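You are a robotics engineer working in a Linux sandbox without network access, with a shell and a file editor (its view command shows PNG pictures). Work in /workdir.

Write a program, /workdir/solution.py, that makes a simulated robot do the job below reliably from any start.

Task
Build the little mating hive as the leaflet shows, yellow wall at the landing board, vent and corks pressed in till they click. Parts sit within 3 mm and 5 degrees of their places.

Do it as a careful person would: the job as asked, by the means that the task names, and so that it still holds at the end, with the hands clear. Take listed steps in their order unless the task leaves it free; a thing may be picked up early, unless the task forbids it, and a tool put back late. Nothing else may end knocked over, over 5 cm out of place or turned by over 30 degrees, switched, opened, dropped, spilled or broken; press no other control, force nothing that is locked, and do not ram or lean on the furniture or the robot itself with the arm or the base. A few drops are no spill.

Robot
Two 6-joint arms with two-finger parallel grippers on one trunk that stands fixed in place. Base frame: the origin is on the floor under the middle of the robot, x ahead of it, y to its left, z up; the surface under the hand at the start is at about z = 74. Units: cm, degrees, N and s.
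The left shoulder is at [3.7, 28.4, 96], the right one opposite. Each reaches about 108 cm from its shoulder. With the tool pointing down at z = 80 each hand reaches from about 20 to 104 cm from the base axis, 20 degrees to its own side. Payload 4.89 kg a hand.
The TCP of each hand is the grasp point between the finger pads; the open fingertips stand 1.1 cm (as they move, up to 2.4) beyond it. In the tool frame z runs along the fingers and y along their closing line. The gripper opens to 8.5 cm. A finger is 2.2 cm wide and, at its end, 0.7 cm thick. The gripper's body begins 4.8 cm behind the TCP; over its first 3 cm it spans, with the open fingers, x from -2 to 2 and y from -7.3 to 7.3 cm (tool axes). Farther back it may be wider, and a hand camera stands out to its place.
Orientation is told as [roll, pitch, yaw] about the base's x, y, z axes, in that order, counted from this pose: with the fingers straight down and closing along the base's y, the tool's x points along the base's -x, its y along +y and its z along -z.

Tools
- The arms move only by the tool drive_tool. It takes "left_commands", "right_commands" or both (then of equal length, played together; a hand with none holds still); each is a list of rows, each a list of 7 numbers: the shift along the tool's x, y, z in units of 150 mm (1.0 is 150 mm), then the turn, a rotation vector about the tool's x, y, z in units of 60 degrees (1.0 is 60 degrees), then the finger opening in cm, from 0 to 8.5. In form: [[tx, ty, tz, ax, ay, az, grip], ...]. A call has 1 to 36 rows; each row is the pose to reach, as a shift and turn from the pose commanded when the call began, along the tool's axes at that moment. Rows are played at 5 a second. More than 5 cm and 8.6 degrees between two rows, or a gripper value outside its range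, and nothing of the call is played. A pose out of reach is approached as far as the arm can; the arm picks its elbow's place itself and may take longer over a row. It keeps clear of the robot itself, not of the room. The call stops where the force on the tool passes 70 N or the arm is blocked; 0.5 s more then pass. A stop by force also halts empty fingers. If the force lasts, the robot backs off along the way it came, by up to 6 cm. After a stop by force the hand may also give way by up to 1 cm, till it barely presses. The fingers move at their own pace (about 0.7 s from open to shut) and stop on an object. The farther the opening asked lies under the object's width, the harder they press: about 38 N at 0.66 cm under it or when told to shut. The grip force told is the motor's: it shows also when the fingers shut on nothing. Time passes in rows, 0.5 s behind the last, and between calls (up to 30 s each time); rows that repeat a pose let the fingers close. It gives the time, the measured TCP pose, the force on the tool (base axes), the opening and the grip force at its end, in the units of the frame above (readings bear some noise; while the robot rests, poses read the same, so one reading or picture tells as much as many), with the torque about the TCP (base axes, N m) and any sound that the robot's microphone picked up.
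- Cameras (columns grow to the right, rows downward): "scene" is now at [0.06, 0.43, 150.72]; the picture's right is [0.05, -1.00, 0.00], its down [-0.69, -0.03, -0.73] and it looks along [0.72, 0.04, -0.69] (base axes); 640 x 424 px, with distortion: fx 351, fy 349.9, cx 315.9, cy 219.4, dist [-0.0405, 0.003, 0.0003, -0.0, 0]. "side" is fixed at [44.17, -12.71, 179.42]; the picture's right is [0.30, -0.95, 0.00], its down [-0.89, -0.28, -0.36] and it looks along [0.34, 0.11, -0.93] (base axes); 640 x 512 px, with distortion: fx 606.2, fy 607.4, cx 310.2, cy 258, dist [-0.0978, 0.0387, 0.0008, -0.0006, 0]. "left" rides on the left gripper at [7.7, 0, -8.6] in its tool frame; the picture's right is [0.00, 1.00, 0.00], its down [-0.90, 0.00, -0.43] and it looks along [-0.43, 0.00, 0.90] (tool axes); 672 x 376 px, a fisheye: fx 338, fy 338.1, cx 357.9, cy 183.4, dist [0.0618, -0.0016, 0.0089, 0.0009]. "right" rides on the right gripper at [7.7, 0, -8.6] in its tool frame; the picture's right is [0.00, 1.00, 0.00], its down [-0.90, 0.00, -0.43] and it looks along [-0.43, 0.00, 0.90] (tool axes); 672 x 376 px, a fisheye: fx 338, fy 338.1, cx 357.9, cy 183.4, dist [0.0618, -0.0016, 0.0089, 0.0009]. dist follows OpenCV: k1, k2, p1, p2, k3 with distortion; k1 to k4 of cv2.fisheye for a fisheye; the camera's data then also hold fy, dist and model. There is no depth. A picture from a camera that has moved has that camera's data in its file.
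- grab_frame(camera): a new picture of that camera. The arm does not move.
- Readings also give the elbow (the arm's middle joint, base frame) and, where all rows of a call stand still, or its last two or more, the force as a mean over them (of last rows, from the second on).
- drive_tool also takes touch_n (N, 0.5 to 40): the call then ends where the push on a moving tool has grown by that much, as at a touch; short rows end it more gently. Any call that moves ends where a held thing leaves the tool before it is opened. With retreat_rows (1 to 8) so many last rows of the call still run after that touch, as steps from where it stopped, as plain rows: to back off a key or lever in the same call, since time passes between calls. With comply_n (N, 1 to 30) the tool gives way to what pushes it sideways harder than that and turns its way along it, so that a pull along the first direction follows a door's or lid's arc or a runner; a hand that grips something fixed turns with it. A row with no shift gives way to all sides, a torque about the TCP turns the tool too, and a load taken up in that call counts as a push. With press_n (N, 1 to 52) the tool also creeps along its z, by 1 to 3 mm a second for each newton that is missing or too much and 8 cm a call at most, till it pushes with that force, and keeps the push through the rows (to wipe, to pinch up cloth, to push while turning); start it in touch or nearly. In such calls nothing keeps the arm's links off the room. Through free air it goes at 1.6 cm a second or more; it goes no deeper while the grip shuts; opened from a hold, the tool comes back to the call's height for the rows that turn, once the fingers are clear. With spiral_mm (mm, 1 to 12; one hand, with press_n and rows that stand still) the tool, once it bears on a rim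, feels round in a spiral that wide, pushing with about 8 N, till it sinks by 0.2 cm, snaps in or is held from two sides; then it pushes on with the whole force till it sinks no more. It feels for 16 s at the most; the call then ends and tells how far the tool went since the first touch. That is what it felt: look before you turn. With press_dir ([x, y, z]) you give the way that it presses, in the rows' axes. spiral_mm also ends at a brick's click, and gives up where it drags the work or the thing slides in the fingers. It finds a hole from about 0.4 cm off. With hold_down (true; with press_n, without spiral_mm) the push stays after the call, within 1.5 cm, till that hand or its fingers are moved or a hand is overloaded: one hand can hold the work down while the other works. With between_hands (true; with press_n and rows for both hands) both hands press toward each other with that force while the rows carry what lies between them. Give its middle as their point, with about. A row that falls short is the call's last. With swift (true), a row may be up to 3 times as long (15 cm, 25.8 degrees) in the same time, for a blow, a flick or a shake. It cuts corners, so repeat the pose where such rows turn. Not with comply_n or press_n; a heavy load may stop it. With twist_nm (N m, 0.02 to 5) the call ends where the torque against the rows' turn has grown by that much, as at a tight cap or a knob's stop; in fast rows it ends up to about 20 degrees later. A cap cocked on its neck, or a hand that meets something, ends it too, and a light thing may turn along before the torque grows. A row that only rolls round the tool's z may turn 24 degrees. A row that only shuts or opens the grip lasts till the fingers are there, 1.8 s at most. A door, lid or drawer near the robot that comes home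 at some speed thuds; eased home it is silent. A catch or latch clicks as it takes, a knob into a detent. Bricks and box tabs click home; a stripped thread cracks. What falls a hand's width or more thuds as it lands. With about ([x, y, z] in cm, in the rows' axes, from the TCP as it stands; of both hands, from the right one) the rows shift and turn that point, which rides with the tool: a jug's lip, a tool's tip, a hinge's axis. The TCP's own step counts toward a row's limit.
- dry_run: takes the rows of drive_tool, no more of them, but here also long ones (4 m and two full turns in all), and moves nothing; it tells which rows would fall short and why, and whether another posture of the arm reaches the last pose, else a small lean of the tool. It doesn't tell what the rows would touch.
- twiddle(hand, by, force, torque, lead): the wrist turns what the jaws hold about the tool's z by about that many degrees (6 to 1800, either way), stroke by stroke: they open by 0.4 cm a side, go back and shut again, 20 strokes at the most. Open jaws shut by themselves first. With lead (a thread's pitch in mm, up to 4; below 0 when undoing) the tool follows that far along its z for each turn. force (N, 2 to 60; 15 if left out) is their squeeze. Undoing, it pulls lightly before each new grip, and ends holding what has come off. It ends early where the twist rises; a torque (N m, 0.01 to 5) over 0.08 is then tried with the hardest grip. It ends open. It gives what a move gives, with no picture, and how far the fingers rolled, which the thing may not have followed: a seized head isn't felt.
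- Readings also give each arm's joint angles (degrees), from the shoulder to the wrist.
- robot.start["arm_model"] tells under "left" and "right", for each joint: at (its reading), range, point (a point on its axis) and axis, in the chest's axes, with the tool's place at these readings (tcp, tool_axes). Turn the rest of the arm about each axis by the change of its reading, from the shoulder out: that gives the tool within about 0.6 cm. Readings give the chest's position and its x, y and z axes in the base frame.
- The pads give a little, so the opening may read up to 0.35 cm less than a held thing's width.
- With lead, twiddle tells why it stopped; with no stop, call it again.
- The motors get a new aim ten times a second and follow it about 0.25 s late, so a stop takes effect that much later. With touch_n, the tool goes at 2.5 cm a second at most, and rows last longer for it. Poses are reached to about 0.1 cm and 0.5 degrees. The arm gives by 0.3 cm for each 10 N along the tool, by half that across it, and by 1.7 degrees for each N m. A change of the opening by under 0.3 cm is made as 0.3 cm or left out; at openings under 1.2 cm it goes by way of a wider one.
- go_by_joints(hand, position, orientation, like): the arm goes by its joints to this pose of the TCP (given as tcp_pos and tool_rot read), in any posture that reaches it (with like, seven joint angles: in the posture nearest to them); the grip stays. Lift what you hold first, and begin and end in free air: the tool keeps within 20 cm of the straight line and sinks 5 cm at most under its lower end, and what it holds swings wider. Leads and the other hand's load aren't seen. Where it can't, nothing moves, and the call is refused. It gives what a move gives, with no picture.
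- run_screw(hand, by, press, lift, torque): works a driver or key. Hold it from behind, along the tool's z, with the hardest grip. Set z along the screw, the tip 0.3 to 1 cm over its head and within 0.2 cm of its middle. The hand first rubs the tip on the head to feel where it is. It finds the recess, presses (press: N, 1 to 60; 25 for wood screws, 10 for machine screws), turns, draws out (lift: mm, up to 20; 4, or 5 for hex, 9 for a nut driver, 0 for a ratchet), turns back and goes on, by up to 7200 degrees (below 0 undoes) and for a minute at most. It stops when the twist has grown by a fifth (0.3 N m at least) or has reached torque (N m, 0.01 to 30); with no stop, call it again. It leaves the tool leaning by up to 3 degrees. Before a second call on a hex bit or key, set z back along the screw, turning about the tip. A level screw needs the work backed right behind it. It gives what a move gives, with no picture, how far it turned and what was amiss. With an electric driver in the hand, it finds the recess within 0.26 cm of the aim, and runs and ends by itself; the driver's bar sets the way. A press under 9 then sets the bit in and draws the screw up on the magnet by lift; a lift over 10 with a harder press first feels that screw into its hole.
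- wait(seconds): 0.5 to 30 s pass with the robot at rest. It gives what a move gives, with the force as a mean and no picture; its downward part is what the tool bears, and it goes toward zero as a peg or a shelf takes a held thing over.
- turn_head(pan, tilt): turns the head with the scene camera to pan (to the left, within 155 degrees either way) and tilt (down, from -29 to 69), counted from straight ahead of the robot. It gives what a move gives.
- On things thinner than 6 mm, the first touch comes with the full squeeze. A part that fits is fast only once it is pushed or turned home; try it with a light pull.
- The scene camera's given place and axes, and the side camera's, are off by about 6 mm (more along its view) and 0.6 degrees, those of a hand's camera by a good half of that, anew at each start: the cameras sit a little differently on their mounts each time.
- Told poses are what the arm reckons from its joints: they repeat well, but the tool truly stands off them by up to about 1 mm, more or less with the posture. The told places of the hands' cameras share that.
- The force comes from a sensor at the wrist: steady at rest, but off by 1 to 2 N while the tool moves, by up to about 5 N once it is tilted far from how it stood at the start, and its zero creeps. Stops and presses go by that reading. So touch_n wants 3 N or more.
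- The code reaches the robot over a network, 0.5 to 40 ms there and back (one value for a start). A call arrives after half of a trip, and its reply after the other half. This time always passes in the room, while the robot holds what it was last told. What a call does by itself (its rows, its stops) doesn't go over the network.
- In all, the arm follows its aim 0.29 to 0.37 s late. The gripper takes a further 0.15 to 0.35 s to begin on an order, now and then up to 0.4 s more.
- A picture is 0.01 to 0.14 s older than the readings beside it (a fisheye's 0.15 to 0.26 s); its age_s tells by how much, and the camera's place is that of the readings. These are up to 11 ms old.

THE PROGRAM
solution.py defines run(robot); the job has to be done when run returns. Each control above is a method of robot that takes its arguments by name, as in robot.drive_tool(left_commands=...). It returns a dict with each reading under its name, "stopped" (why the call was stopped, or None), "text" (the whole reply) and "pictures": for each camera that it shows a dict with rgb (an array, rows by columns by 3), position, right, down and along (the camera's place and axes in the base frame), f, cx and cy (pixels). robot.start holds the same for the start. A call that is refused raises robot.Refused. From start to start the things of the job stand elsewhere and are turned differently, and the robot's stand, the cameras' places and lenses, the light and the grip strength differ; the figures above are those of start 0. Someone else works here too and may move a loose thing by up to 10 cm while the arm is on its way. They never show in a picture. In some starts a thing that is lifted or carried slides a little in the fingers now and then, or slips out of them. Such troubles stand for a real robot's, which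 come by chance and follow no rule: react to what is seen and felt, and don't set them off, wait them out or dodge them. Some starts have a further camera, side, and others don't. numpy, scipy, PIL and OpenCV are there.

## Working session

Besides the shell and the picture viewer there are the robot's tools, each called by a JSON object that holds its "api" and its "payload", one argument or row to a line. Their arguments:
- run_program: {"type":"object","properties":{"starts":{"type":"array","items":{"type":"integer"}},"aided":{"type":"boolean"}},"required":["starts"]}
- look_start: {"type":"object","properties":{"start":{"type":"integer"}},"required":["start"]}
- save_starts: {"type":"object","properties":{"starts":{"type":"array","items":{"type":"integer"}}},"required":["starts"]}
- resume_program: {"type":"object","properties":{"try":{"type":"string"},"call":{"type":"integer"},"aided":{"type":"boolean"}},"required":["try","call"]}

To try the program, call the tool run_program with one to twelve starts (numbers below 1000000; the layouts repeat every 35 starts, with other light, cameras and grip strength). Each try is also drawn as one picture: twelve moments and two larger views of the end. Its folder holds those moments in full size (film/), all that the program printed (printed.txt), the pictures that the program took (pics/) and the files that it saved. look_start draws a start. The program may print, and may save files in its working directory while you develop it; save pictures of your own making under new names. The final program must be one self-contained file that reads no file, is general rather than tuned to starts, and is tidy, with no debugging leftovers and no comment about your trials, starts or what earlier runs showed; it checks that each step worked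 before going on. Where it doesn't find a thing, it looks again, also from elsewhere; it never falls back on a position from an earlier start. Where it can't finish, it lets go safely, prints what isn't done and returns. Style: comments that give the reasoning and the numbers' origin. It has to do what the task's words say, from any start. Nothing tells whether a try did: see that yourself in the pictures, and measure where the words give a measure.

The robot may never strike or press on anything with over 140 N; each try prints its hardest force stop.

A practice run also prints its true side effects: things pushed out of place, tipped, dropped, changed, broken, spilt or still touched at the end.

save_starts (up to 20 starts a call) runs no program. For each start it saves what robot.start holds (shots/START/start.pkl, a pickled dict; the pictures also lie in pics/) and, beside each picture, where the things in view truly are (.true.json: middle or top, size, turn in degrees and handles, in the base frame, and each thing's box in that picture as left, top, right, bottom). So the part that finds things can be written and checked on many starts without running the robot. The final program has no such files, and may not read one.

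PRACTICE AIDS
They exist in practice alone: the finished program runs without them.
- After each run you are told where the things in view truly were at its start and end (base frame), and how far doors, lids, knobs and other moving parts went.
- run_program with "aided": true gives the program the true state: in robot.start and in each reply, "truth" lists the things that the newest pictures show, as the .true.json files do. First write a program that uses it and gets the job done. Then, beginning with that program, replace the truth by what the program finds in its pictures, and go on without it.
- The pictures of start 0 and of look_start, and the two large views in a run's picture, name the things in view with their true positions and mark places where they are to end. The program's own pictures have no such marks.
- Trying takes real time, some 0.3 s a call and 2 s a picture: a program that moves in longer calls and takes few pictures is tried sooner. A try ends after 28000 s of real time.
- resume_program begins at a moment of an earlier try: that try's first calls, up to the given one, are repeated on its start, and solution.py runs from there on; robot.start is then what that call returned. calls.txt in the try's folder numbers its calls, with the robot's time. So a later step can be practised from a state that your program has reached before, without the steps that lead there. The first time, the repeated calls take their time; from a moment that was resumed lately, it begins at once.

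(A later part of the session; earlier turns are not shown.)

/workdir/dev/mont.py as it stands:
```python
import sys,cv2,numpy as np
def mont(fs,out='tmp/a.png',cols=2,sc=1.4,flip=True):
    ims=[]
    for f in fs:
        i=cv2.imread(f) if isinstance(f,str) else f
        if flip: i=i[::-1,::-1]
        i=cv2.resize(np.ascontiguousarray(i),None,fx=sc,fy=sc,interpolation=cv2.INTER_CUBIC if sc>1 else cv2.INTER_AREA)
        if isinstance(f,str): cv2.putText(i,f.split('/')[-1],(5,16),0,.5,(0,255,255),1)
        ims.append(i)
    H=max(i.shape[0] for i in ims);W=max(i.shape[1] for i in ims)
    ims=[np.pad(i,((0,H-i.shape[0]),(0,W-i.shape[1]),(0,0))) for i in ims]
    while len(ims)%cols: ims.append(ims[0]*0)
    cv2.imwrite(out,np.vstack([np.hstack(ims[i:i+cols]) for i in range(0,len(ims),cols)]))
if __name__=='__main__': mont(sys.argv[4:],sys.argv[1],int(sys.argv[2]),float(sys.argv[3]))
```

```bash
cd /workdir && awk '$1>=120 && $1<=330' runs/015_start16/log.txt | cut -c1-190 | head -130
```

```text
120    bears 2.99 [  1.54  -2.64   4.73  -5.93 -13.03   7.  ] -0.03 0.3 [0.1 0. ]
121    bears 2.99 [ -0.15   3.59   4.52  -1.92 -14.01  -6.  ] 0.67 0.3 [-0.1 -0.2]
122    bears 2.99 [ -0.32   3.93   3.57  -4.76 -42.03  14.  ] 2.49 0.3 [-0.1 -0.4]
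123    bears 2.99 [  0.73  -0.35   3.95  -1.74 -46.01  -5.  ] 1.98 0.3 [-0.1 -0.2]
124    bears 2.99 [  0.5   -3.54   5.21  -0.76 -43.    -7.  ] 1.46 0.3 [-0.1  0. ]
125    bears 2.99 [ -1.7    1.09   5.46  -7.79 -37.04  10.  ] 1.9 0.3 [-0.1 -0.1]
128   sight#128 end wall held sup 0.74 hits 60 [ 0.02  0.02  0.    0.01 -0.03  0.02] TRUE-est [-0.23 -0.06 -0.04] yaw 0.3 tilt 0 (est 0.2) z [89.3, 98.9]
128    slipped 0.76 [0.05 0.03 0.07 0.   0.31 0.02] turned 0.78 [0.07 0.03 0.09 0.   0.42 0.02]
128   sight#128 floor  sup 0.76 hits 454 [ 0.03  0.04 -0.03 -0.11  0.07 -0.06] TRUE-est [0.1  0.29 0.03] yaw 0.4 tilt 0 (est 0.1) z [74.0, 87.8]
135    bears 12.0 [ 0.88 -0.38  3.33 -0.11 16.    5.  ] -1.42 0.0 [0. 0.]
136    bears 12.0 [-0.2  -0.77  3.32 -5.14 20.97  9.  ] -1.14 0.05 [0.1 0. ]
137    bears 12.0 [-0.39  1.17  3.06 -0.23 34.   -1.  ] -1.97 0.1 [-0.1  0. ]
138    bears 12.0 [ 0.6   1.11  3.03 -2.16 23.99  3.  ] -1.92 0.15 [-0.2  0. ]
139    bears 12.0 [ 0.56 -1.2   3.96 -4.19 27.97  9.  ] -1.65 0.2 [0. 0.]
140    bears 12.0 [-0.43 -1.24  3.8  -8.23 33.95 11.  ] -1.57 0.25 [0.2 0. ]
143    bears 11.7 [ 0.57 -2.39  4.32 -9.14 20.94 14.  ] -1.19 0.3 [0.3 0. ]
144    bears 11.7 [ 0.56 -0.69  4.06  0.87 20.01  3.  ] -1.22 0.35 [0.1 0. ]
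151    touched 3.09
152    bears 2.94 [-1.84  3.85  4.61 -2.95 -8.02 -6.  ] 1.05 0.4 [-0.1  0. ]
153    bears 2.94 [ -0.6    0.36   4.75  -2.79 -31.02 -21.  ] 1.52 0.4 [-0.1  0.1]
154    bears 2.94 [ -0.94   2.88   4.44   1.19 -28.99   5.  ] 1.67 0.4 [-0.1 -0.1]
155    bears 2.94 [ -1.2    3.5    3.88  -2.73 -40.02  14.  ] 2.6 0.4 [-0.1 -0.2]
156    bears 2.94 [  0.38  -2.27   4.74   5.25 -37.97  -8.  ] 1.44 0.4 [-0.1  0. ]
157    bears 2.94 [  0.71  -4.31   4.44  11.18 -26.93 -22.  ] 0.92 0.4 [-0.1  0.2]
158    bears 2.94 [  0.45  -4.58   4.7    7.21 -31.95 -13.  ] 1.17 0.4 [-0.1  0.3]
159    bears 2.94 [ -0.81   0.66   4.5   -0.8  -30.01   9.  ] 1.64 0.4 [-0.1  0.1]
160    bears 2.94 [ -1.03   3.74   4.56   0.17 -26.    17.  ] 1.53 0.4 [-0.1 -0.1]
161    bears 2.94 [  0.82   3.52   4.03 -11.81 -29.08  38.  ] 1.07 0.4 [-0.1 -0.3]
162    bears 2.94 [  1.97  -0.6    4.13  -3.88 -18.03   8.  ] 0.01 0.4 [-0.1 -0.1]
163    bears 2.94 [  2.74  -4.48   5.38  -3.81 -28.03   6.  ] 0.12 0.4 [0.1 0.1]
164    bears 2.94 [  2.22  -3.12   4.29   6.2  -29.96   6.  ] 0.46 0.4 [0. 0.]
167   sight#167 end wall held sup 0.72 hits 58 [ 0.01 -0.02 -0.   -0.05  0.08 -0.01] TRUE-est [-0.2  -0.04 -0.09] yaw -0.6 tilt 0 (est 0.4) z [89.3, 99.0]
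167    slipped 0.76 [ 0.01 -0.02  0.05 -0.06  0.45 -0.01] turned 0.75 [ 0.01 -0.02  0.06 -0.07  0.57 -0.01]
167   sight#167 floor  sup 0.80 hits 440 [ 0.05  0.14  0.   -0.12  0.05  0.19] TRUE-est [ 0.06  0.24 -0.01] yaw 0.2 tilt 0 (est 0.1) z [74.0, 87.8]
174    bears 12.0 [ 0.96 -0.1   3.63 -5.04 11.98  6.  ] -1.12 0.0 [0. 0.]
175    bears 12.0 [ 0.36  0.04  3.62 -5.06 16.98  7.  ] -1.11 0.05 [0.1 0. ]
176    bears 12.0 [-0.3   1.61  3.76 -1.06 18.   -3.  ] -0.81 0.1 [-0.1  0. ]
178    bears 11.85 [ 1.58  0.54  3.18 -8.01  1.97  6.  ] -1.01 0.15 [-0.2  0. ]
179    bears 11.85 [  1.21   0.59   2.93 -10.99  -2.04   8.  ] -0.6 0.2 [0. 0.]
180    bears 11.85 [  1.08  -0.76   3.18 -12.99  -4.04  21.  ] -0.35 0.25 [0.2 0. ]
181    bears 11.85 [ -0.1   -0.89   3.79 -17.04  12.94  41.  ] -0.63 0.3 [0.3 0. ]
183    bears 11.7 [  0.27  -0.77   3.88 -14.07  19.95  12.  ] -1.14 0.35 [0.1 0. ]
190    touched 3.13
191    bears 2.98 [ -2.65   0.46   4.26 -10.94 -17.04  16.  ] 1.9 0.4 [-0.1  0. ]
192    bears 2.98 [ -2.37  -2.71   4.74  -5.94 -18.02  -3.  ] 1.64 0.4 [-0.1  0.1]
193    bears 2.98 [-2.04  2.34  3.83 -6.98 -7.02  4.  ] 1.31 0.4 [-0.1 -0.1]
194    bears 2.98 [ -1.72   2.99   3.99  -0.92 -24.    15.  ] 1.96 0.4 [-0.1 -0.2]
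195    bears 2.98 [ -0.63  -1.42   4.93 -15.88 -36.05   7.  ] 1.67 0.4 [-0.1  0. ]
196    bears 2.98 [ -0.39  -4.37   5.29 -18.86 -40.06 -10.  ] 1.63 0.4 [-0.1  0.2]
197    bears 2.98 [ -0.1   -4.03   4.65 -13.88 -34.05  -9.  ] 1.49 0.4 [-0.1  0.3]
198    bears 2.98 [ -0.94   0.08   4.96 -20.86 -41.07  12.  ] 1.98 0.4 [-0.1  0.1]
199    bears 2.98 [ -1.62   2.48   4.55  -8.88 -36.03  21.  ] 2.2 0.4 [-0.1 -0.1]
200    bears 2.98 [ -0.42   4.86   4.22 -11.91 -26.04  21.  ] 1.4 0.4 [-0.1 -0.3]
201    bears 2.98 [  1.03   0.29   4.13 -11.91 -26.04   6.  ] 0.8 0.4 [-0.1 -0.1]
202    bears 2.98 [  1.05  -2.2    5.48  -5.86 -40.02  -6.  ] 1.1 0.4 [-0.1  0.1]
203    bears 2.98 [ -0.87   0.39   5.2   -7.95 -15.03  15.  ] 0.87 0.4 [-0.1  0. ]
204    TROUBLE the end wall does not go in
206   sight#206 end wall held sup 0.74 hits 59 [ 0.04 -0.08 -0.01 -0.06  0.09 -0.06] TRUE-est [-0.28  0.02  0.01] yaw 0.3 tilt 0 (est 0.4) z [78.0, 87.6]
206    slipped 0.75 [ 0.11 -0.08  0.02 -0.05  0.14 -0.06] turned 0.74 [-0.23 -0.08  0.38 -0.09  3.34 -0.07]
223    bears -0.35 [-0.37  0.51  6.06 -5.98 -9.01  6.  ] 0.4 0.0 [0. 0.]
226   sight#226 end wall  sup 0.80 hits 118 [ 0.08  0.05  0.08 -0.    0.   -0.1 ] TRUE-est [-0.35  0.04 -0.08] yaw -0.1 tilt 0 (est 0.0) z [74.5, 84.1]
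244   sight#244 roof  sup 0.81 hits 1486 [-0.01  0.01  0.04  0.14 -0.04  0.03] TRUE-est [ 0.    0.05 -0.04] yaw 0.2 tilt 0 (est 0.1) z [74.0, 79.8]
244   sight#244 floor  sup 0.76 hits 4195 [ 0.1   0.6  -0.04  0.08 -0.03  0.48] TRUE-est [ 0.05 -0.04  0.05] yaw -0.3 tilt 0 (est 0.1) z [74.0, 87.8]
244   sight#244 crown board  sup 0.75 hits 1706 [-0.01  0.   -0.01  0.08 -0.01  0.04] TRUE-est [-0.06  0.09  0.01] yaw 0.3 tilt 0 (est 0.1) z [74.0, 76.2]
244   sight#244 feeder  sup 0.75 hits 556 [-0.02 -0.    0.01  0.04  0.    0.14] TRUE-est [ 0.11  0.07 -0.01] yaw -0.3 tilt 0 (est 0.0) z [74.0, 83.4]
244   sight#244 cork  sup 0.77 hits 296 [-0.01 -0.01 -0.06 -0.    0.    0.  ] TRUE-est [-0.01  0.04  0.06] yaw -10.0 tilt 0 (est 0.0) z [74.0, 76.0]
244   sight#244 cork  sup 0.74 hits 182 [-0.02 -0.02 -0.06 -0.    0.    0.  ] TRUE-est [ 5.41 -3.71  0.06] yaw -10.0 tilt 0 (est 0.0) z [74.0, 76.0]
244 SITE (75.00 14.00 74.00 y0.0) []
245 PLAN floor (74.85 10.75 74.00 y-179.7) left grip [-10.47  -5.67  13.75] tilt 0 drop 0 cost 0.3
247   sight#247 floor  sup 0.83 hits 373 [ 0.21 -0.1  -0.03 -0.04  0.06  0.06] TRUE-est [-0.17  0.05  0.02] yaw -0.3 tilt 0 (est 0.1) z [74.0, 87.8]
254   sight#254 floor held sup 0.76 hits 310 [-0.11 -0.4  -0.29 -0.97  0.65 -0.1 ] TRUE-est [0.04 0.22 0.05] yaw 0.1 tilt 1 (est 1.2) z [76.4, 90.8]
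254    slipped 0.76 [-0.1  -0.41 -0.31 -0.88  0.47 -0.01] turned 0.76 [-0.11 -0.41 -0.31 -0.9   0.48 -0.01]
259   sight#259 floor  sup 0.81 hits 373 [-0.08  0.02 -0.04  0.03  0.11 -0.05] TRUE-est [0.06 0.28 0.04] yaw 0.2 tilt 0 (est 0.1) z [74.0, 87.8]
260 PLAN end wall (95.25 -14.96 74.50 y-179.9) right grip [ 0.63 -0.    9.03] tilt -15 drop 0 cost 1.2
262   sight#262 end wall  sup 0.77 hits 79 [-0.16 -0.01  0.05  0.   -0.    0.  ] TRUE-est [-0.19  0.05 -0.05] yaw -0.1 tilt 0 (est 0.0) z [74.5, 84.1]
268   sight#268 end wall held sup 0.75 hits 74 [-0.03  0.08  0.02  0.03 -0.02  0.  ] TRUE-est [-0.09 -0.04 -0.09] yaw 0.4 tilt 1 (est 0.3) z [89.2, 98.9]
268    slipped 0.79 [-0.04  0.09  0.05  0.02 -0.06 -0.03] turned 0.79 [-0.26  0.08  0.17 -0.03  1.4  -0.06]
268   sight#268 floor  sup 0.79 hits 526 [ 0.12  0.52 -0.1   0.08 -0.01 -0.09] TRUE-est [-0.04 -0.24  0.1 ] yaw 0.2 tilt 0 (est 0.1) z [74.0, 87.8]
275    bears 12.0 [  0.97  -0.23   4.25 -10.98  -5.05   6.  ] -0.17 0.0 [0. 0.]
276    bears 12.0 [  1.78  -0.6    3.35 -26.95 -12.12  12.  ] -0.23 0.0 [0.1 0.1]
277    bears 12.0 [ 1.8   1.91  3.02 -1.98 -5.01 -2.  ] -0.74 0.0 [-0.1 -0.1]
278    bears 12.0 [ 1.46  1.12  3.07 -6.96 -9.03  1.  ] -0.26 0.05 [-0.2 -0.1]
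280    bears 11.85 [  2.8   -2.08   4.68 -23.97  -8.1    4.  ] -0.72 0.05 [0.  0.1]
281    bears 11.85 [  1.92  -1.97   4.36 -26.    -0.11  15.  ] -0.78 0.1 [0.2 0.1]
282    bears 11.85 [  1.5   -2.8    4.97 -35.03   6.85  20.  ] -0.81 0.15 [0.3 0.1]
283    bears 11.85 [  0.21  -1.22   5.04 -25.01   1.89  -4.  ] -0.15 0.2 [0.1 0.1]
294    bears -0.2 [  0.95  -0.19   4.47 -19.03   5.92   8.  ] -0.64 0.2 [-0.1 -0.1]
297   sight#297 floor  sup 0.73 hits 520 [-0.04 -0.02 -0.02  0.15  0.03 -0.1 ] TRUE-est [ 0.   -0.22  0.02] yaw 0.3 tilt 0 (est 0.2) z [74.0, 87.8]
297   sight#297 end wall  sup 0.67 hits 43 [ 0.07  0.03  0.01 -0.03  0.01 -0.01] TRUE-est [ 0.13 -0.04 -0.01] yaw 0.4 tilt 0 (est 0.0) z [75.6, 85.2]
297    off seat 0.22 end wall TRUE [0.  0.1 0. ] yaw 0.0 tilt 0
297 STEP 3 white wall t=966
298 PLAN white wall (89.25 -6.14 74.50 y180.0) left grip [0.63 0.   9.03] tilt 15 drop 0 cost 2.0
301   sight#301 white wall  sup 0.66 hits 98 [0.26 0.18 0.01 0.   0.01 0.07] TRUE-est [-0.21 -0.22 -0.01] yaw -0.0 tilt 0 (est 0.0) z [74.5, 84.1]
308   sight#308 white wall held sup 0.55 hits 51 [-0.14  0.01  0.04 -0.01  0.09 -0.02] TRUE-est [-0.07  0.   -0.04] yaw -0.4 tilt 0 (est 0.3) z [89.4, 99.0]
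308    slipped 0.62 [-0.31  0.01  0.04 -0.01  0.25 -0.03] turned 0.65 [-0.56  0.01  0.16 -0.    1.55  0.03]
308   sight#308 floor  sup 0.78 hits 397 [ 0.03 -0.26 -0.1  -0.01  0.04 -0.06] TRUE-est [-0.03  0.03  0.1 ] yaw 0.4 tilt 0 (est 0.0) z [74.0, 87.8]
323    bears -0.2 [  0.42  -0.27   5.32   5.15 -20.96   1.  ] 0.33 0.0 [0. 0.]
326   sight#326 floor  sup 0.78 hits 355 [-0.02  0.03 -0.08  0.06  0.04  0.19] TRUE-est [-0.02  0.01  0.08] yaw 0.2 tilt 0 (est 0.1) z [74.0, 87.8]
326   sight#326 white wall  sup 0.61 hits 92 [-0.    0.01  0.    0.02  0.02 -0.15] TRUE-est [-0.03 -0.01 -0.  ] yaw -0.6 tilt 0 (est 0.0) z [75.6, 85.2]
326    off seat 0.03 white wall TRUE [ 0. -0.  0.] yaw -1.0 tilt 0
326 STEP 4 yellow wall t=1062
327 PLAN yellow wall (89.25 -10.75 74.50 y180.0) right grip [0.   0.   8.83] tilt 0 drop 0 cost 1.7
329   sight#329 yellow wall  sup 0.70 hits 133 [ 0.06 -0.06  0.01  0.01 -0.03 -0.06] TRUE-est [-0.    0.02 -0.01] yaw 0.1 tilt 0 (est 0.0) z [74.5, 84.1]
```

```bash
cd /workdir && cat dev/rep.py; cat dev/lib.py
```

```text
import sys,re
run,a,b=sys.argv[1],int(sys.argv[2]),int(sys.argv[3]); side=sys.argv[4] if len(sys.argv)>4 else None
for l in open(f'/workdir/runs/{run}/replies.txt'):
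    m=re.match(r'(\d+) ',l)
    if not m or not a<=int(m[1])<=b: continue
    s=side or ('left' if 'left' in l.split('time_s')[0] else 'right')
    g=lambda k:(re.search(k+r': (\[[^\]]*\]|[\d.]+)',l) or [0,''])[1]
    print(l.split(' time_s')[0].strip().replace('drive_tool ','').replace('_commands','')[:60],g('time_s'),g(s+'_tcp_pos'),g(s+'_tool_rot'),'F',g(s+'_contact_force'),g(s+'_mean force'),'T',g(s+'_wrist_torque'),g(s+'_finger_gap'),g(s+'_grasp_force'),l.split('head pan')[-1].split('|',1)[-1].strip()[:150] if 'head pan' in l else '')
import sys,glob,json,pickle,time
sys.path.insert(0,'/workdir/dev')
for _f in sorted(glob.glob('/workdir/src/*.py')): exec(compile(open(_f).read(),_f,'exec'),globals())
from mont import mont
np.set_printoptions(suppress=True,linewidth=200,precision=2)
class FakeArm:
    def __init__(s,side): s.side=side; s.mount=np.zeros(6)
def survey_views(run):
    log=pickle.load(open(f'/workdir/runs/{run}/log.pkl','rb')); fs=sorted(glob.glob(f'/workdir/runs/{run}/pics/*.png')); fs=[f for f in fs if '/000_' not in f]
    arms={s:FakeArm(s) for s in('left','right')}; V=[]
    for (side,p,pose,gap,truth),f in zip(log,fs):
        a=arms[side]; a.pose=pose; a.gap=gap; p['rgb']=cv2.imread(f)[:,:,::-1].copy(); V.append(View(a,p))
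    return V,arms
NAMES={'hive floor':('floor',0),'yellow front wall':('yellow wall',0),'white long wall':('white wall',0),'end wall':('end wall',90),'comb frame':('frame',90),'queen excluder':('excluder',90),'feeder tub':('feeder',90),'entrance gate':('gate',0),'crown board':('crown board',0),'hive roof':('roof',0),'vent insert':('vent',0),'cork stopper':('cork',0)}
def truth_parts(things):
    o=[]
    for t in things:
        n,dy=NAMES[t['name']]; T=frame(t['centre'][0],t['centre'][1],t['foot_top_z'][0],t['yaw']+dy)
        if n=='floor': T=T@frame(0,1.5,0)
        if n=='yellow wall': T=T@frame(0,.4,0)
        o.append(Part(n,T))
    return o
LAY=pickle.load(open('/workdir/tmp/lay.pkl','rb'))
def overlay(view,parts,z=2,scenery=None,extra=(),crop=False,col=(0,0,255)):
    im=cv2.resize(view.picture['rgb'][:,:,::-1],None,fx=z,fy=z,interpolation=cv2.INTER_CUBIC); U=[]
    for p in parts:
        e,w=visible_edges(view,p,scenery(view,p) if scenery else view.hand())
        for u in view.project(carry(p.seen_from(view),e[:,0])) if len(e) else []:
            cv2.circle(im,tuple(np.round(((u+.5)*z-.5)*8).astype(int)),6,col,-1,cv2.LINE_AA,3); U.append(u)
    for T,bx in extra:
        for u in view.project(carry(T,Shape(bx).edges[:,0])): cv2.circle(im,tuple(np.round(((u+.5)*z-.5)*8).astype(int).clip(-99999,99999)),5,(0,255,0),-1,cv2.LINE_AA,3)
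    if crop and U:
        U=np.array(U); a=np.maximum((U.min(0)-15)*z,0).astype(int); b=((U.max(0)+15)*z).astype(int); im=im[a[1]:b[1],a[0]:b[0]]
    return im
LOG=[]
def bench_for(s):
    import os
    for f in sorted(glob.glob(f'/workdir/runs/*_start{s}/surveyed.pkl'))[-1:]: return _load(f).bench
    if os.path.exists(f'/workdir/tmp/bench{s}.pkl'):
        B=pickle.load(open(f'/workdir/tmp/bench{s}.pkl','rb'))
        for p in B.parts: p.home,p.grip,p.clicked=p.pose,None,False
        return B
    B=Bench(); B.parts=truth_parts(LAY[s]); g=B.named('gate')[0].pose[:2,3]-[65.2,-9]
    for p in B.parts:
        if p.name in RACKS: B.racks[p]=solids(p.pose,RACKS[p.name])
    c=np.stack(np.meshgrid(*(np.arange(a,b,CELL) for a,b in zip(*AREA))),-1)
    B.margins=np.clip(np.minimum(c[...,0]-56.9-g[0],54+g[1]-c[...,1]),0,None)
    B.foreign=solids(np.eye(4),[box(100+g[0],112,-1+g[1],35+g[1],74,102),box(99+g[0],112,-70+g[1],-35+g[1],74,102)])
    rng=np.random.default_rng(s)
    while 1:
        p=Part('cork',frame(rng.uniform(61,72)+g[0],rng.uniform(-20,35)+g[1],74))
        if clearance(p.solids(),B.standing(),5)>4: B.parts.append(p); return B
_t=open('/workdir/dev/trace.py').read(); exec(_t[:_t.index('_run=run')],globals())
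def TRACE(*a): pass
def loadv(f):
    B,view,part,before=_load(f); view.image=cv2.GaussianBlur(view.picture['rgb'].astype(np.float32),(0,0),0.6); return B,view,part,before
def run_views(run,first=0,last=9999,gap=8.53):
    """Views from a run's pics folder (tool pose from the camera's told pose)."""
    import re
    s=int(run.split('start')[-1]); arms={k:FakeArm(k) for k in SIDES}; nom={}; V=[]
    def pic(f):
        p=json.load(open(f)); p['rgb']=cv2.imread(f[:-4]+'png')[:,:,::-1].copy(); return p
    ck=sorted(glob.glob(f'/workdir/runs/{run}/ck*.pkl'))
    for k,a in arms.items():
        a.pose,a.gap=np.eye(4),gap; t=View(a,pic(f'/workdir/runs/{run}/pics/000_{k}.json')).told
        st=pickle.load(open(f'/workdir/shots/{s}/start.pkl','rb')); r=st[k+'_tool_rot']
        nom[k]=inverse(frame(*st[k+'_tcp_pos'],r[2],r[1],r[0])@DOWN)@t
    for f in sorted(glob.glob(f'/workdir/runs/{run}/pics/*.json')):
        n,k=re.search(r'(\d+)_(\w+)\.json',f).groups()
        if int(n)>max(first,0) and int(n)<=last and k in arms:
            v=View(arms[k],pic(f)); v.tool=v.told@inverse(nom[k]); v.n=int(n); V.append(v)
    return V,arms
```

```bash
cd /workdir && for s in 16 19 20 21 22 12 14; do echo == $s; grep -E "PLAN (end wall|floor)|SITE|STEP [0-3] |touched|does not" runs/015_start$s/log.txt | cut -c1-150 | head -30; done
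```

```text
== 16
 18 SITE (75.00 11.00 74.00 y180.0) ['vent']
 32 PLAN floor (90.77 10.01 74.00 y-102.2) left grip [-10.47  -5.67  13.75] tilt 0 drop 0 cost 0.2
 45 STEP 0 vent t=412
 60 STEP 1 end wall t=443
 61 PLAN end wall (82.84 -14.94 74.50 y-179.9) right grip [0.   0.   8.83] tilt 0 drop 0 cost 0.3
 86 STEP 2 end wall t=496
 86 PLAN end wall (95.63 -14.95 74.50 y180.0) right grip [ 3.21 -0.    9.05] tilt -30 drop 0 cost 4.4
116    touched 3.14
151    touched 3.09
190    touched 3.13
204    TROUBLE the end wall does not go in
244 SITE (75.00 14.00 74.00 y0.0) []
245 PLAN floor (74.85 10.75 74.00 y-179.7) left grip [-10.47  -5.67  13.75] tilt 0 drop 0 cost 0.3
260 PLAN end wall (95.25 -14.96 74.50 y-179.9) right grip [ 0.63 -0.    9.03] tilt -15 drop 0 cost 1.2
297 STEP 3 white wall t=966
== 19
 18 SITE (66.00 -14.50 74.00 y-90.0) []
 19 PLAN floor (88.39 26.32 74.00 y-86.0) left grip [-10.47  -5.67  13.75] tilt 0 drop 0 cost 0.1
 32 STEP 0 vent t=394
 47 STEP 1 end wall t=426
 48 PLAN end wall (77.82 -0.04 74.50 y179.6) right grip [0.   0.   8.83] tilt 0 drop 0 cost 0.1
 62 PLAN end wall (78.23 -0.04 74.50 y179.9) right grip [0.   0.   8.83] tilt 0 drop 0 cost 0.1
 88 STEP 2 end wall t=510
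 88 PLAN end wall (90.56 -0.07 74.50 y-0.2) right grip [-0.63  0.    9.03] tilt -15 drop 0 cost 1.4
 99    touched 12.81
129    touched 11.08
157    touched 10.96
172    TROUBLE the end wall does not go in
177    touched 3.07
203    touched 2.97
228    touched 2.77
247    touched 1.01
263    touched 2.68
288    touched 2.57
306    touched 0.75
== 20
 18 SITE (71.00 11.00 74.00 y180.0) ['cork']
 32 PLAN floor (80.36 11.34 74.00 y-83.7) left grip [-10.47   5.67  13.75] tilt 0 drop 0 cost 0.2
 45 STEP 0 vent t=429
 60 STEP 1 end wall t=459
 61 PLAN end wall (77.80 -14.97 74.50 y-179.8) right grip [0.   0.   8.83] tilt 0 drop 0 cost 0.3
 87 STEP 2 end wall t=513
 87 PLAN end wall (90.56 -14.95 74.50 y-179.8) right grip [ 2.63 -0.    9.03] tilt -15 drop 0 cost 2.7
115    touched 1.77
153    touched 1.68
190    touched 1.67
200    TROUBLE the end wall does not go in
238 PLAN end wall (90.39 -14.94 74.50 y-180.0) right grip [ 2.63 -0.    9.03] tilt -15 drop 0 cost 2.6
264    touched 1.8
302    touched 1.79
333    touched 1.76
349    TROUBLE the end wall does not go in
388 PLAN end wall (90.34 -14.96 74.50 y-179.9) right grip [ 0.63 -0.    9.03] tilt -15 drop 0 cost 2.0
420 STEP 3 white wall t=1336
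762    touched 1.44
== 21
 18 SITE (71.00 11.00 74.00 y180.0) ['cork']
 32 PLAN floor (84.69 10.42 74.00 y102.2) left grip [10.47  5.67 13.75] tilt 0 drop 0 cost 0.2
 46 STEP 0 vent t=432
 63 STEP 1 end wall t=470
 63 PLAN end wall (77.81 -15.00 74.50 y-179.6) right grip [0.   0.   8.83] tilt 0 drop 0 cost 0.3
 93 STEP 2 end wall t=531
 93 PLAN end wall (90.57 -14.99 74.50 y-179.7) right grip [ 2.63 -0.    9.03] tilt -15 drop 0 cost 2.8
171    TROUBLE the end wall does not go in
209 PLAN end wall (90.15 -14.96 74.50 y-179.8) right grip [ 2.63 -0.    9.03] tilt -15 drop 0 cost 2.7
283    TROUBLE the end wall does not go in
320 PLAN end wall (90.16 -14.93 74.50 y-180.0) right grip [ 2.63 -0.    9.03] tilt -15 drop 0 cost 2.7
341    touched 2.03
401    TROUBLE the end wall does not go in
469    touched 3.3
482    touched 1.5
514    touched 1.49
== 22
 18 SITE (71.00 17.00 74.00 y-90.0) ['vent']
 32 PLAN floor (89.63 8.40 74.00 y-146.3) left grip [10.47 -5.67 13.75] tilt 0 drop 0 cost 0.1
 45 STEP 0 vent t=410
 60 STEP 1 end wall t=446
 61 PLAN end wall (82.82 -14.89 74.50 y-179.7) right grip [0.   0.   8.83] tilt 0 drop 0 cost 0.2
 87 STEP 2 end wall t=498
 87 PLAN end wall (95.62 -14.89 74.50 y-179.8) right grip [ 3.21 -0.    9.05] tilt -30 drop 0 cost 3.8
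116    touched 3.59
149    touched 3.61
184    touched 3.57
203    TROUBLE the end wall does not go in
240 PLAN end wall (95.29 -14.82 74.50 y-179.6) right grip [-0.79 -0.    9.05] tilt -30 drop 0 cost 3.8
272 STEP 3 white wall t=888
== 12
 18 SITE (66.00 -29.50 74.00 y-90.0) ['feeder']
 31 PLAN floor (83.57 10.06 74.00 y94.8) right grip [-10.47   5.67  13.75] tilt 0 drop 0 cost 0.4
 46 STEP 0 vent t=429
 61 STEP 1 end wall t=459
 61 PLAN end wall (77.79 -14.94 74.50 y-179.7) right grip [0.   0.   8.83] tilt 0 drop 0 cost 0.1
 94 STEP 2 end wall t=520
 94 PLAN end wall (90.53 -14.90 74.50 y-179.9) right grip [0.   0.   8.83] tilt 0 drop 0 cost 0.8
119 STEP 3 white wall t=567
164    touched 10.32
169    touched 8.27
== 14
 18 SITE (71.00 6.50 74.00 y180.0) ['vent', 'cork']
 35 SITE (71.00 6.50 74.00 y180.0) ['cork', 'vent']
 61 PLAN floor (84.22 6.78 74.00 y-24.5) left grip [-10.47  -5.67  13.75] tilt 0 drop 0 cost 0.3
 75 STEP 0 vent t=490
 91 STEP 1 end wall t=528
 91 PLAN end wall (77.82 -19.96 74.50 y-179.8) right grip [0.   0.   8.83] tilt 0 drop 0 cost 0.3
118 STEP 2 end wall t=580
118 PLAN end wall (90.59 -19.94 74.50 y-179.9) right grip [ 0.63 -0.    9.03] tilt -15 drop 0 cost 1.7
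150 STEP 3 white wall t=641
```

```bash
cd /workdir && awk '$1>=60 && $1<=127' runs/015_start16/log.txt | cut -c1-190; ls runs/015_start16/pics | head -50; ls runs/015_start16
```

```text
 60   sight#60 floor  sup 0.83 hits 174 [ 0.02  0.01 -0.02  0.02 -0.03  0.03] TRUE-est [ 0.02 -0.04  0.02] yaw 0.3 tilt 0 (est 0.0) z [74.0, 87.8]
 60    off seat 0.00 vent TRUE [-0.   0.  -0.1] yaw 12.0 tilt 0
 60 STEP 1 end wall t=443
 61 PLAN end wall (82.84 -14.94 74.50 y-179.9) right grip [0.   0.   8.83] tilt 0 drop 0 cost 0.3
 63   sight#63 end wall  sup 0.73 hits 61 [ 0.01 -0.05  0.02 -0.    0.   -0.16] TRUE-est [ 0.04  0.01 -0.02] yaw 0.1 tilt 0 (est 0.0) z [74.5, 84.1]
 69   sight#69 end wall held sup 0.65 hits 28 [-0.09  0.06  0.01 -0.02  0.12  0.06] TRUE-est [ 0.26 -0.01 -0.08] yaw 0.2 tilt 0 (est 0.3) z [89.3, 99.0]
 69    slipped 0.68 [ 0.03  0.06  0.03 -0.02 -0.07  0.01] turned 0.67 [-0.1   0.06 -0.02 -0.02 -0.6   0.05]
 69   sight#69 floor  sup 0.76 hits 548 [-0.04 -0.31 -0.09 -0.02  0.02  0.02] TRUE-est [0.05 0.27 0.09] yaw 0.3 tilt 0 (est 0.0) z [74.0, 87.8]
 83    bears -0.05 [-0.18 -0.49  3.35 -2.02  4.99  2.  ] -0.2 0.0 [0. 0.]
 86   sight#86 floor  sup 0.73 hits 559 [ 0.03  0.04 -0.04 -0.06  0.01  0.05] TRUE-est [0.02 0.22 0.04] yaw 0.2 tilt 0 (est 0.1) z [74.0, 87.8]
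 86   sight#86 end wall  sup 0.68 hits 48 [ 0.09  0.04  0.01 -0.03  0.   -0.2 ] TRUE-est [ 0.08 -0.06 -0.01] yaw 0.4 tilt 0 (est 0.0) z [75.6, 85.2]
 86    off seat 0.27 end wall TRUE [ 0.  -0.1  0. ] yaw 0.0 tilt 0
 86 STEP 2 end wall t=496
 86 PLAN end wall (95.63 -14.95 74.50 y180.0) right grip [ 3.21 -0.    9.05] tilt -30 drop 0 cost 4.4
 88   sight#88 end wall  sup 0.76 hits 112 [ 0.34 -0.06  0.09  0.03 -0.   -0.12] TRUE-est [-0.32  0.01 -0.09] yaw 0.1 tilt 0 (est 0.0) z [74.5, 84.1]
 94   sight#94 end wall held sup 0.74 hits 60 [-0.04  0.08  0.04  0.09  0.06  0.05] TRUE-est [-0.16 -0.07 -0.02] yaw -0.0 tilt 0 (est 0.3) z [89.4, 99.0]
 94    slipped 0.76 [0.01 0.08 0.09 0.09 0.19 0.06] turned 0.78 [-0.15  0.08  0.26  0.07  1.72  0.06]
 94   sight#94 floor  sup 0.77 hits 457 [-0.02 -0.02 -0.03 -0.15  0.06 -0.09] TRUE-est [0.04 0.23 0.03] yaw 0.3 tilt 0 (est 0.2) z [74.0, 87.8]
101    bears 12.0 [ 0.52 -0.1   4.55 -3.05  8.98  2.  ] -0.59 0.0 [0. 0.]
102    bears 12.0 [ 0.17 -0.71  5.08 -4.11 18.98  5.  ] -0.8 0.05 [0.1 0. ]
103    bears 12.0 [ -0.85   0.89   4.26  13.84  28.08 -13.  ] -0.95 0.1 [-0.1  0. ]
104    bears 12.0 [ -0.05   0.94   4.29  14.9   18.08 -13.  ] -0.82 0.15 [-0.2  0. ]
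105    bears 12.0 [-0.25 -0.67  2.81 -0.96 -7.01  2.  ] 0.65 0.2 [0. 0.]
107    bears 11.85 [ 1.91 -0.66  3.56 -3.01  0.98  4.  ] -1.01 0.15 [0.  0.1]
108    bears 11.85 [ 1.75 -0.35  3.82 -4.05  7.98  9.  ] -1.23 0.2 [0.2 0.1]
109    bears 11.85 [  1.39  -1.41   3.46 -21.03   5.88  26.  ] -1.05 0.25 [0.3 0.1]
116    touched 3.14
117    bears 2.99 [ -2.27  -2.24   4.5   -3.9  -17.02   4.  ] 1.65 0.3 [0.1 0.1]
118    bears 2.99 [ -2.51   2.73   4.65   6.11 -19.97  -4.  ] 1.81 0.3 [ 0.1 -0.1]
119    bears 2.99 [ -1.19   3.2    4.26 -11.99  -2.07  14.  ] 0.59 0.3 [ 0.1 -0.2]
120    bears 2.99 [  1.54  -2.64   4.73  -5.93 -13.03   7.  ] -0.03 0.3 [0.1 0. ]
121    bears 2.99 [ -0.15   3.59   4.52  -1.92 -14.01  -6.  ] 0.67 0.3 [-0.1 -0.2]
122    bears 2.99 [ -0.32   3.93   3.57  -4.76 -42.03  14.  ] 2.49 0.3 [-0.1 -0.4]
123    bears 2.99 [  0.73  -0.35   3.95  -1.74 -46.01  -5.  ] 1.98 0.3 [-0.1 -0.2]
124    bears 2.99 [  0.5   -3.54   5.21  -0.76 -43.    -7.  ] 1.46 0.3 [-0.1  0. ]
125    bears 2.99 [ -1.7    1.09   5.46  -7.79 -37.04  10.  ] 1.9 0.3 [-0.1 -0.1]
000_left.json
000_left.png
000_right.json
000_right.png
000_scene.json
000_scene.png
000_side.json
000_side.png
004_left.json
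004_left.png
006_left.json
006_left.png
009_left.json
009_left.png
011_left.json
011_left.png
015_right.json
015_right.png
018_right.json
018_right.png
020_right.json
020_right.png
023_right.json
023_right.png
028_left.json
028_left.png
036_left.json
036_left.png
042_left.json
042_left.png
045_left.json
045_left.png
053_left.json
053_left.png
059_left.json
059_left.png
062_left.json
062_left.png
069_left.json
069_left.png
078_left.json
078_left.png
082_right.json
082_right.png
089_right.json
089_right.png
108_right.json
108_right.png
111_right.json
111_right.png
calls.txt
ck045.pkl
ck060.pkl
ck086.pkl
ck297.pkl
ck326.pkl
ck354.pkl
ck381.pkl
ck420.pkl
ck450.pkl
ck478.pkl
ck507.pkl
ck535.pkl
ck563.pkl
ck590.pkl
ck605.pkl
ck620.pkl
film
film.png
log.txt
pics
printed.txt
replies.txt
solution.py
surveyed.pkl
v021_vent.pkl
v027_vent.pkl
v032_vent.pkl
v034_floor.pkl
v040_floor.pkl
v045_floor.pkl
v047_vent.pkl
v053_floor.pkl
v053_vent.pkl
v060_floor.pkl
v063_end_wall.pkl
v069_end_wall.pkl
v069_floor.pkl
v086_end_wall.pkl
v086_floor.pkl
v088_end_wall.pkl
v094_end_wall.pkl
v094_floor.pkl
v128_end_wall.pkl
v128_floor.pkl
v167_end_wall.pkl
v167_floor.pkl
v206_end_wall.pkl
v226_end_wall.pkl
v244_cork.pkl
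v244_crown_board.pkl
v244_feeder.pkl
v244_floor.pkl
v244_roof.pkl
v247_floor.pkl
v254_floor.pkl
v259_floor.pkl
v262_end_wall.pkl
v268_end_wall.pkl
v268_floor.pkl
v297_end_wall.pkl
v297_floor.pkl
v301_white_wall.pkl
v308_floor.pkl
v308_white_wall.pkl
v326_floor.pkl
v326_white_wall.pkl
v329_yellow_wall.pkl
v336_floor.pkl
v336_yellow_wall.pkl
v354_floor.pkl
v354_yellow_wall.pkl
v357_gate.pkl
v363_floor.pkl
v363_gate.pkl
v381_floor.pkl
v381_gate.pkl
v384_feeder.pkl
v390_feeder.pkl
v390_floor.pkl
v420_feeder.pkl
v420_floor.pkl
v423_excluder.pkl
v429_excluder.pkl
v429_floor.pkl
v450_excluder.pkl
v450_floor.pkl
v452_frame.pkl
v458_floor.pkl
v458_frame.pkl
v478_floor.pkl
v478_frame.pkl
v480_frame.pkl
v487_floor.pkl
v487_frame.pkl
v507_floor.pkl
v507_frame.pkl
v509_frame.pkl
v515_floor.pkl
v515_frame.pkl
v535_floor.pkl
v535_frame.pkl
v537_frame.pkl
v543_floor.pkl
v543_frame.pkl
v563_floor.pkl
v563_frame.pkl
v566_crown_board.pkl
v572_crown_board.pkl
v572_floor.pkl
v590_crown_board.pkl
v590_floor.pkl
v592_cork.pkl
v598_cork.pkl
v598_floor.pkl
v605_floor.pkl
v607_cork.pkl
v613_cork.pkl
v613_floor.pkl
v620_floor.pkl
v622_roof.pkl
v628_roof.pkl
v645_roof.pkl
```

```bash
cd /workdir && awk '$1>=47 && $1<=320' runs/015_start19/log.txt | grep -v bears | cut -c1-200; cat runs/015_start19/printed.txt | tail -20
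```

```text
 47   sight#47 floor  sup 0.65 hits 322 [ 0.02  0.01  0.06 -0.02 -0.03 -0.  ] TRUE-est [-0.11 -0.11 -0.06] yaw 0.1 tilt 0 (est 0.0) z [74.0, 87.8]
 47    off seat 0.00 vent TRUE [-0.   0.  -0.1] yaw -23.0 tilt 0
 47 STEP 1 end wall t=426
 48 PLAN end wall (77.82 -0.04 74.50 y179.6) right grip [0.   0.   8.83] tilt 0 drop 0 cost 0.1
 50   sight#50 end wall  sup 0.62 hits 51 [ 0.07 -0.09  0.02  0.    0.01  0.27] TRUE-est [-0.05 -0.05 -0.02] yaw 0.1 tilt 0 (est 0.0) z [74.5, 84.1]
 54    STOP stopped in row 5 (right hand): the held thing left the tool; the commanded pose is now the measured one
 54    TROUBLE the part slipped out of the right hand
 62    tried end wall [ 65.98 -25.02  75.6 ] 0.04 4.34
 62    tried end wall [77.75  0.05 74.5 ] 0.62 286.42
 62    found end wall [ 0.  0.  1. 74.] None
 62 PLAN end wall (78.23 -0.04 74.50 y179.9) right grip [0.   0.   8.83] tilt 0 drop 0 cost 0.1
 64   sight#64 end wall  sup 0.54 hits 45 [-0.15 -0.12  0.02  0.    0.01 -0.16] TRUE-est [-0.02 -0.02 -0.02] yaw 0.3 tilt 0 (est 0.0) z [74.5, 84.1]
 70   sight#70 end wall held sup 0.62 hits 35 [-0.06 -0.01  0.02  0.    0.07 -0.01] TRUE-est [ 0.03 -0.    0.01] yaw 0.1 tilt 0 (est 0.0) z [89.4, 99.0]
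 70    slipped 0.66 [-0.04 -0.01  0.18  0.01  0.09 -0.03] turned 0.67 [ 0.41 -0.02  0.15  0.   -1.68 -0.06]
 70   sight#70 floor  sup 0.79 hits 581 [-0.04 -0.05 -0.12 -0.03 -0.01  0.05] TRUE-est [-0.07 -0.06  0.12] yaw 0.0 tilt 0 (est 0.0) z [74.0, 87.8]
 88   sight#88 floor  sup 0.77 hits 535 [ 0.01  0.   -0.07  0.03 -0.08 -0.05] TRUE-est [-0.07 -0.05  0.08] yaw 0.1 tilt 0 (est 0.1) z [74.0, 87.8]
 88   sight#88 end wall  sup 0.60 hits 42 [ 0.17 -0.01  0.01  0.01  0.    0.1 ] TRUE-est [-0.23 -0.08 -0.01] yaw -0.0 tilt 0 (est 0.0) z [75.6, 85.2]
 88    off seat 0.47 end wall TRUE [-0.   0.1  0. ] yaw 0.0 tilt 0
 88 STEP 2 end wall t=510
 88 PLAN end wall (90.56 -0.07 74.50 y-0.2) right grip [-0.63  0.    9.03] tilt -15 drop 0 cost 1.4
 90   sight#90 end wall  sup 0.71 hits 72 [-0.15  0.1   0.05 -0.01  0.    0.1 ] TRUE-est [ 0.18  0.07 -0.05] yaw 0.1 tilt 0 (est 0.0) z [74.5, 84.1]
 96   sight#96 end wall held sup 0.09 hits 9 [ 0.04 -0.    0.02 -0.01 -0.02 -0.03] TRUE-est [-0.73  0.69 -2.65] yaw 2.2 tilt 15 (est 0.4) z [85.8, 97.4]
 96    slipped 0.17 [-0.1   0.01 -1.23 -0.01  0.09 -0.01] turned 0.16 [-0.64  0.02 -0.42 -0.01  7.69 -0.04]
 96   sight#96 floor  sup 0.71 hits 477 [-0.07 -0.2  -0.11  0.09 -0.02  1.21] TRUE-est [-0.04 -0.04  0.11] yaw -0.1 tilt 0 (est 0.1) z [74.0, 87.8]
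 99    touched 12.81
119   sight#119 end wall held sup 0.18 hits 17 [ 0.04  0.01  0.01 -0.   -0.04  0.  ] TRUE-est [-0.51  0.46 -1.42] yaw 1.1 tilt 15 (est 0.2) z [86.9, 98.7]
119    slipped 0.28 [-0.04  0.01 -1.41 -0.01  0.03  0.08] turned 0.22 [-1.35  0.06 -0.7   0.07 -0.42 -0.18]
119   sight#119 floor  sup 0.73 hits 465 [-0.15 -0.25 -0.1   0.08 -0.04  1.35] TRUE-est [-0.02  0.01  0.1 ] yaw -0.5 tilt 0 (est 0.1) z [74.0, 87.8]
129    touched 11.08
147   sight#147 end wall held sup 0.26 hits 23 [ 0.05 -0.    0.02 -0.01 -0.07  0.06] TRUE-est [-0.31  0.42 -0.08] yaw 1.2 tilt 17 (est 0.3) z [88.1, 100.2]
147    slipped 0.3 [ 0.02 -0.    0.1  -0.01 -0.02  0.05] turned 0.39 [-2.4   0.1   1.44  0.03  6.3  -0.03]
147   sight#147 floor  sup 0.71 hits 447 [-0.02 -0.06 -0.1   0.04 -0.03  0.37] TRUE-est [-0.12 -0.04  0.1 ] yaw 0.2 tilt 0 (est 0.1) z [74.0, 87.8]
157    touched 10.96
172    TROUBLE the end wall does not go in
174   sight#174 end wall held sup 0.23 hits 20 [ 0.03  0.01  0.01  0.   -0.06 -0.03] TRUE-est [-0.16  0.39 -0.1 ] yaw 1.2 tilt 19 (est 0.3) z [76.7, 89.0]
174    slipped 0.28 [-0.03  0.08  0.71  0.08 -0.03 -0.07] turned 0.36 [-1.73  0.12  1.06  0.12  1.75 -0.16]
177    touched 3.07
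195   sight#195 end wall held sup 0.41 hits 37 [-0.01  0.03  0.01  0.04  0.02 -0.03] TRUE-est [-0.24  0.17 -0.07] yaw 0.8 tilt 17 (est 0.1) z [75.8, 87.8]
195    slipped 0.44 [-0.15  0.03  0.1   0.04  0.17  0.  ] turned 0.38 [-0.32  0.01  0.55 -0.   -6.2  -0.08]
198    TROUBLE cannot set the end wall down
200   sight#200 end wall held sup 0.40 hits 35 [-0.03  0.02  0.    0.03  0.04  0.04] TRUE-est [-0.35  0.21 -0.11] yaw 0.3 tilt 17 (est 0.3) z [76.8, 88.9]
200    slipped 0.43 [-0.14  0.01  0.07  0.03  0.18  0.05] turned 0.36 [-0.68 -0.01  0.39 -0.02 -3.52 -0.03]
203    touched 2.97
220   sight#220 end wall held sup 0.30 hits 27 [-0.03  0.03 -0.    0.03  0.05  0.03] TRUE-est [-0.4   0.16 -0.05] yaw 0.8 tilt 14 (est 0.3) z [75.9, 87.7]
220    slipped 0.35 [-0.12  0.02  0.32  0.02  0.17  0.05] turned 0.38 [-0.79  0.02  0.71  0.02 -5.07 -0.09]
223    TROUBLE cannot set the end wall down
225   sight#225 end wall held sup 0.36 hits 35 [-0.03 -0.03 -0.01 -0.01  0.04  0.02] TRUE-est [-0.46  0.14 -0.06] yaw 0.8 tilt 14 (est 0.2) z [76.9, 88.7]
225    slipped 0.37 [-0.12 -0.03  0.04 -0.02  0.15  0.04] turned 0.42 [-1.02 -0.04  0.58 -0.03 -4.56 -0.  ]
228    touched 2.77
247    touched 1.01
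255   sight#255 end wall held sup 0.35 hits 32 [ 0.   -0.01 -0.    0.02 -0.01  0.09] TRUE-est [-0.55  0.16 -0.08] yaw -0.1 tilt 13 (est 0.1) z [76.0, 87.6]
255    slipped 0.39 [-0.14 -0.03  0.34 -0.    0.09  0.04] turned 0.44 [-0.44 -0.04  0.5   0.   -2.84 -0.02]
258    TROUBLE cannot set the end wall down
260   sight#260 end wall held sup 0.37 hits 33 [-0.11  0.04 -0.03  0.05  0.17 -0.01] TRUE-est [-0.42  0.16 -0.03] yaw -0.0 tilt 13 (est 0.2) z [77.0, 88.6]
260    slipped 0.38 [-0.18  0.04 -0.01  0.07  0.23 -0.01] turned 0.47 [-0.9   0.02  0.45 -0.01 -4.89 -0.06]
263    touched 2.68
280   sight#280 end wall held sup 0.32 hits 30 [ 0.02 -0.01  0.01 -0.   -0.04 -0.01] TRUE-est [-0.56  0.13  0.03] yaw -0.1 tilt 12 (est 0.3) z [76.0, 87.5]
280    slipped 0.38 [-0.11 -0.01  0.39 -0.01  0.11  0.08] turned 0.48 [-0.78 -0.01  0.8  -0.01 -5.81 -0.08]
283    TROUBLE cannot set the end wall down
285   sight#285 end wall held sup 0.30 hits 29 [-0.09 -0.02 -0.03 -0.01  0.14  0.03] TRUE-est [-0.56  0.16  0.07] yaw -0.1 tilt 12 (est 0.2) z [77.1, 88.6]
285    slipped 0.27 [-0.11 -0.03  0.31 -0.02  0.11  0.06] turned 0.43 [-1.14 -0.03  0.55 -0.02 -3.29 -0.02]
288    touched 2.57
306    touched 0.75
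313   sight#313 end wall held sup 0.39 hits 34 [-0.03 -0.01 -0.01  0.04  0.04  0.04] TRUE-est [-0.57  0.03 -0.  ] yaw -0.1 tilt 10 (est 0.1) z [76.3, 87.4]
313    slipped 0.42 [-0.1  -0.01  0.25  0.03  0.09 -0.01] turned 0.63 [-0.   -0.02  0.5  -0.01 -9.6  -0.04]
318   sight#318 end wall  sup 0.57 hits 45 [-0.05  0.13  0.02 -0.    0.   -0.28] TRUE-est [ 0.06 -0.01 -0.02] yaw 0.3 tilt 0 (est 0.0) z [74.0, 83.6]
319 END t=972
the part slipped out of the right hand
the end wall does not go in
cannot set the end wall down
cannot set the end wall down
cannot set the end wall down
cannot set the end wall down
Not built in: end wall, white wall, yellow wall, gate, feeder, excluder, frame, frame, frame, frame, crown board, cork, cork, roof
```

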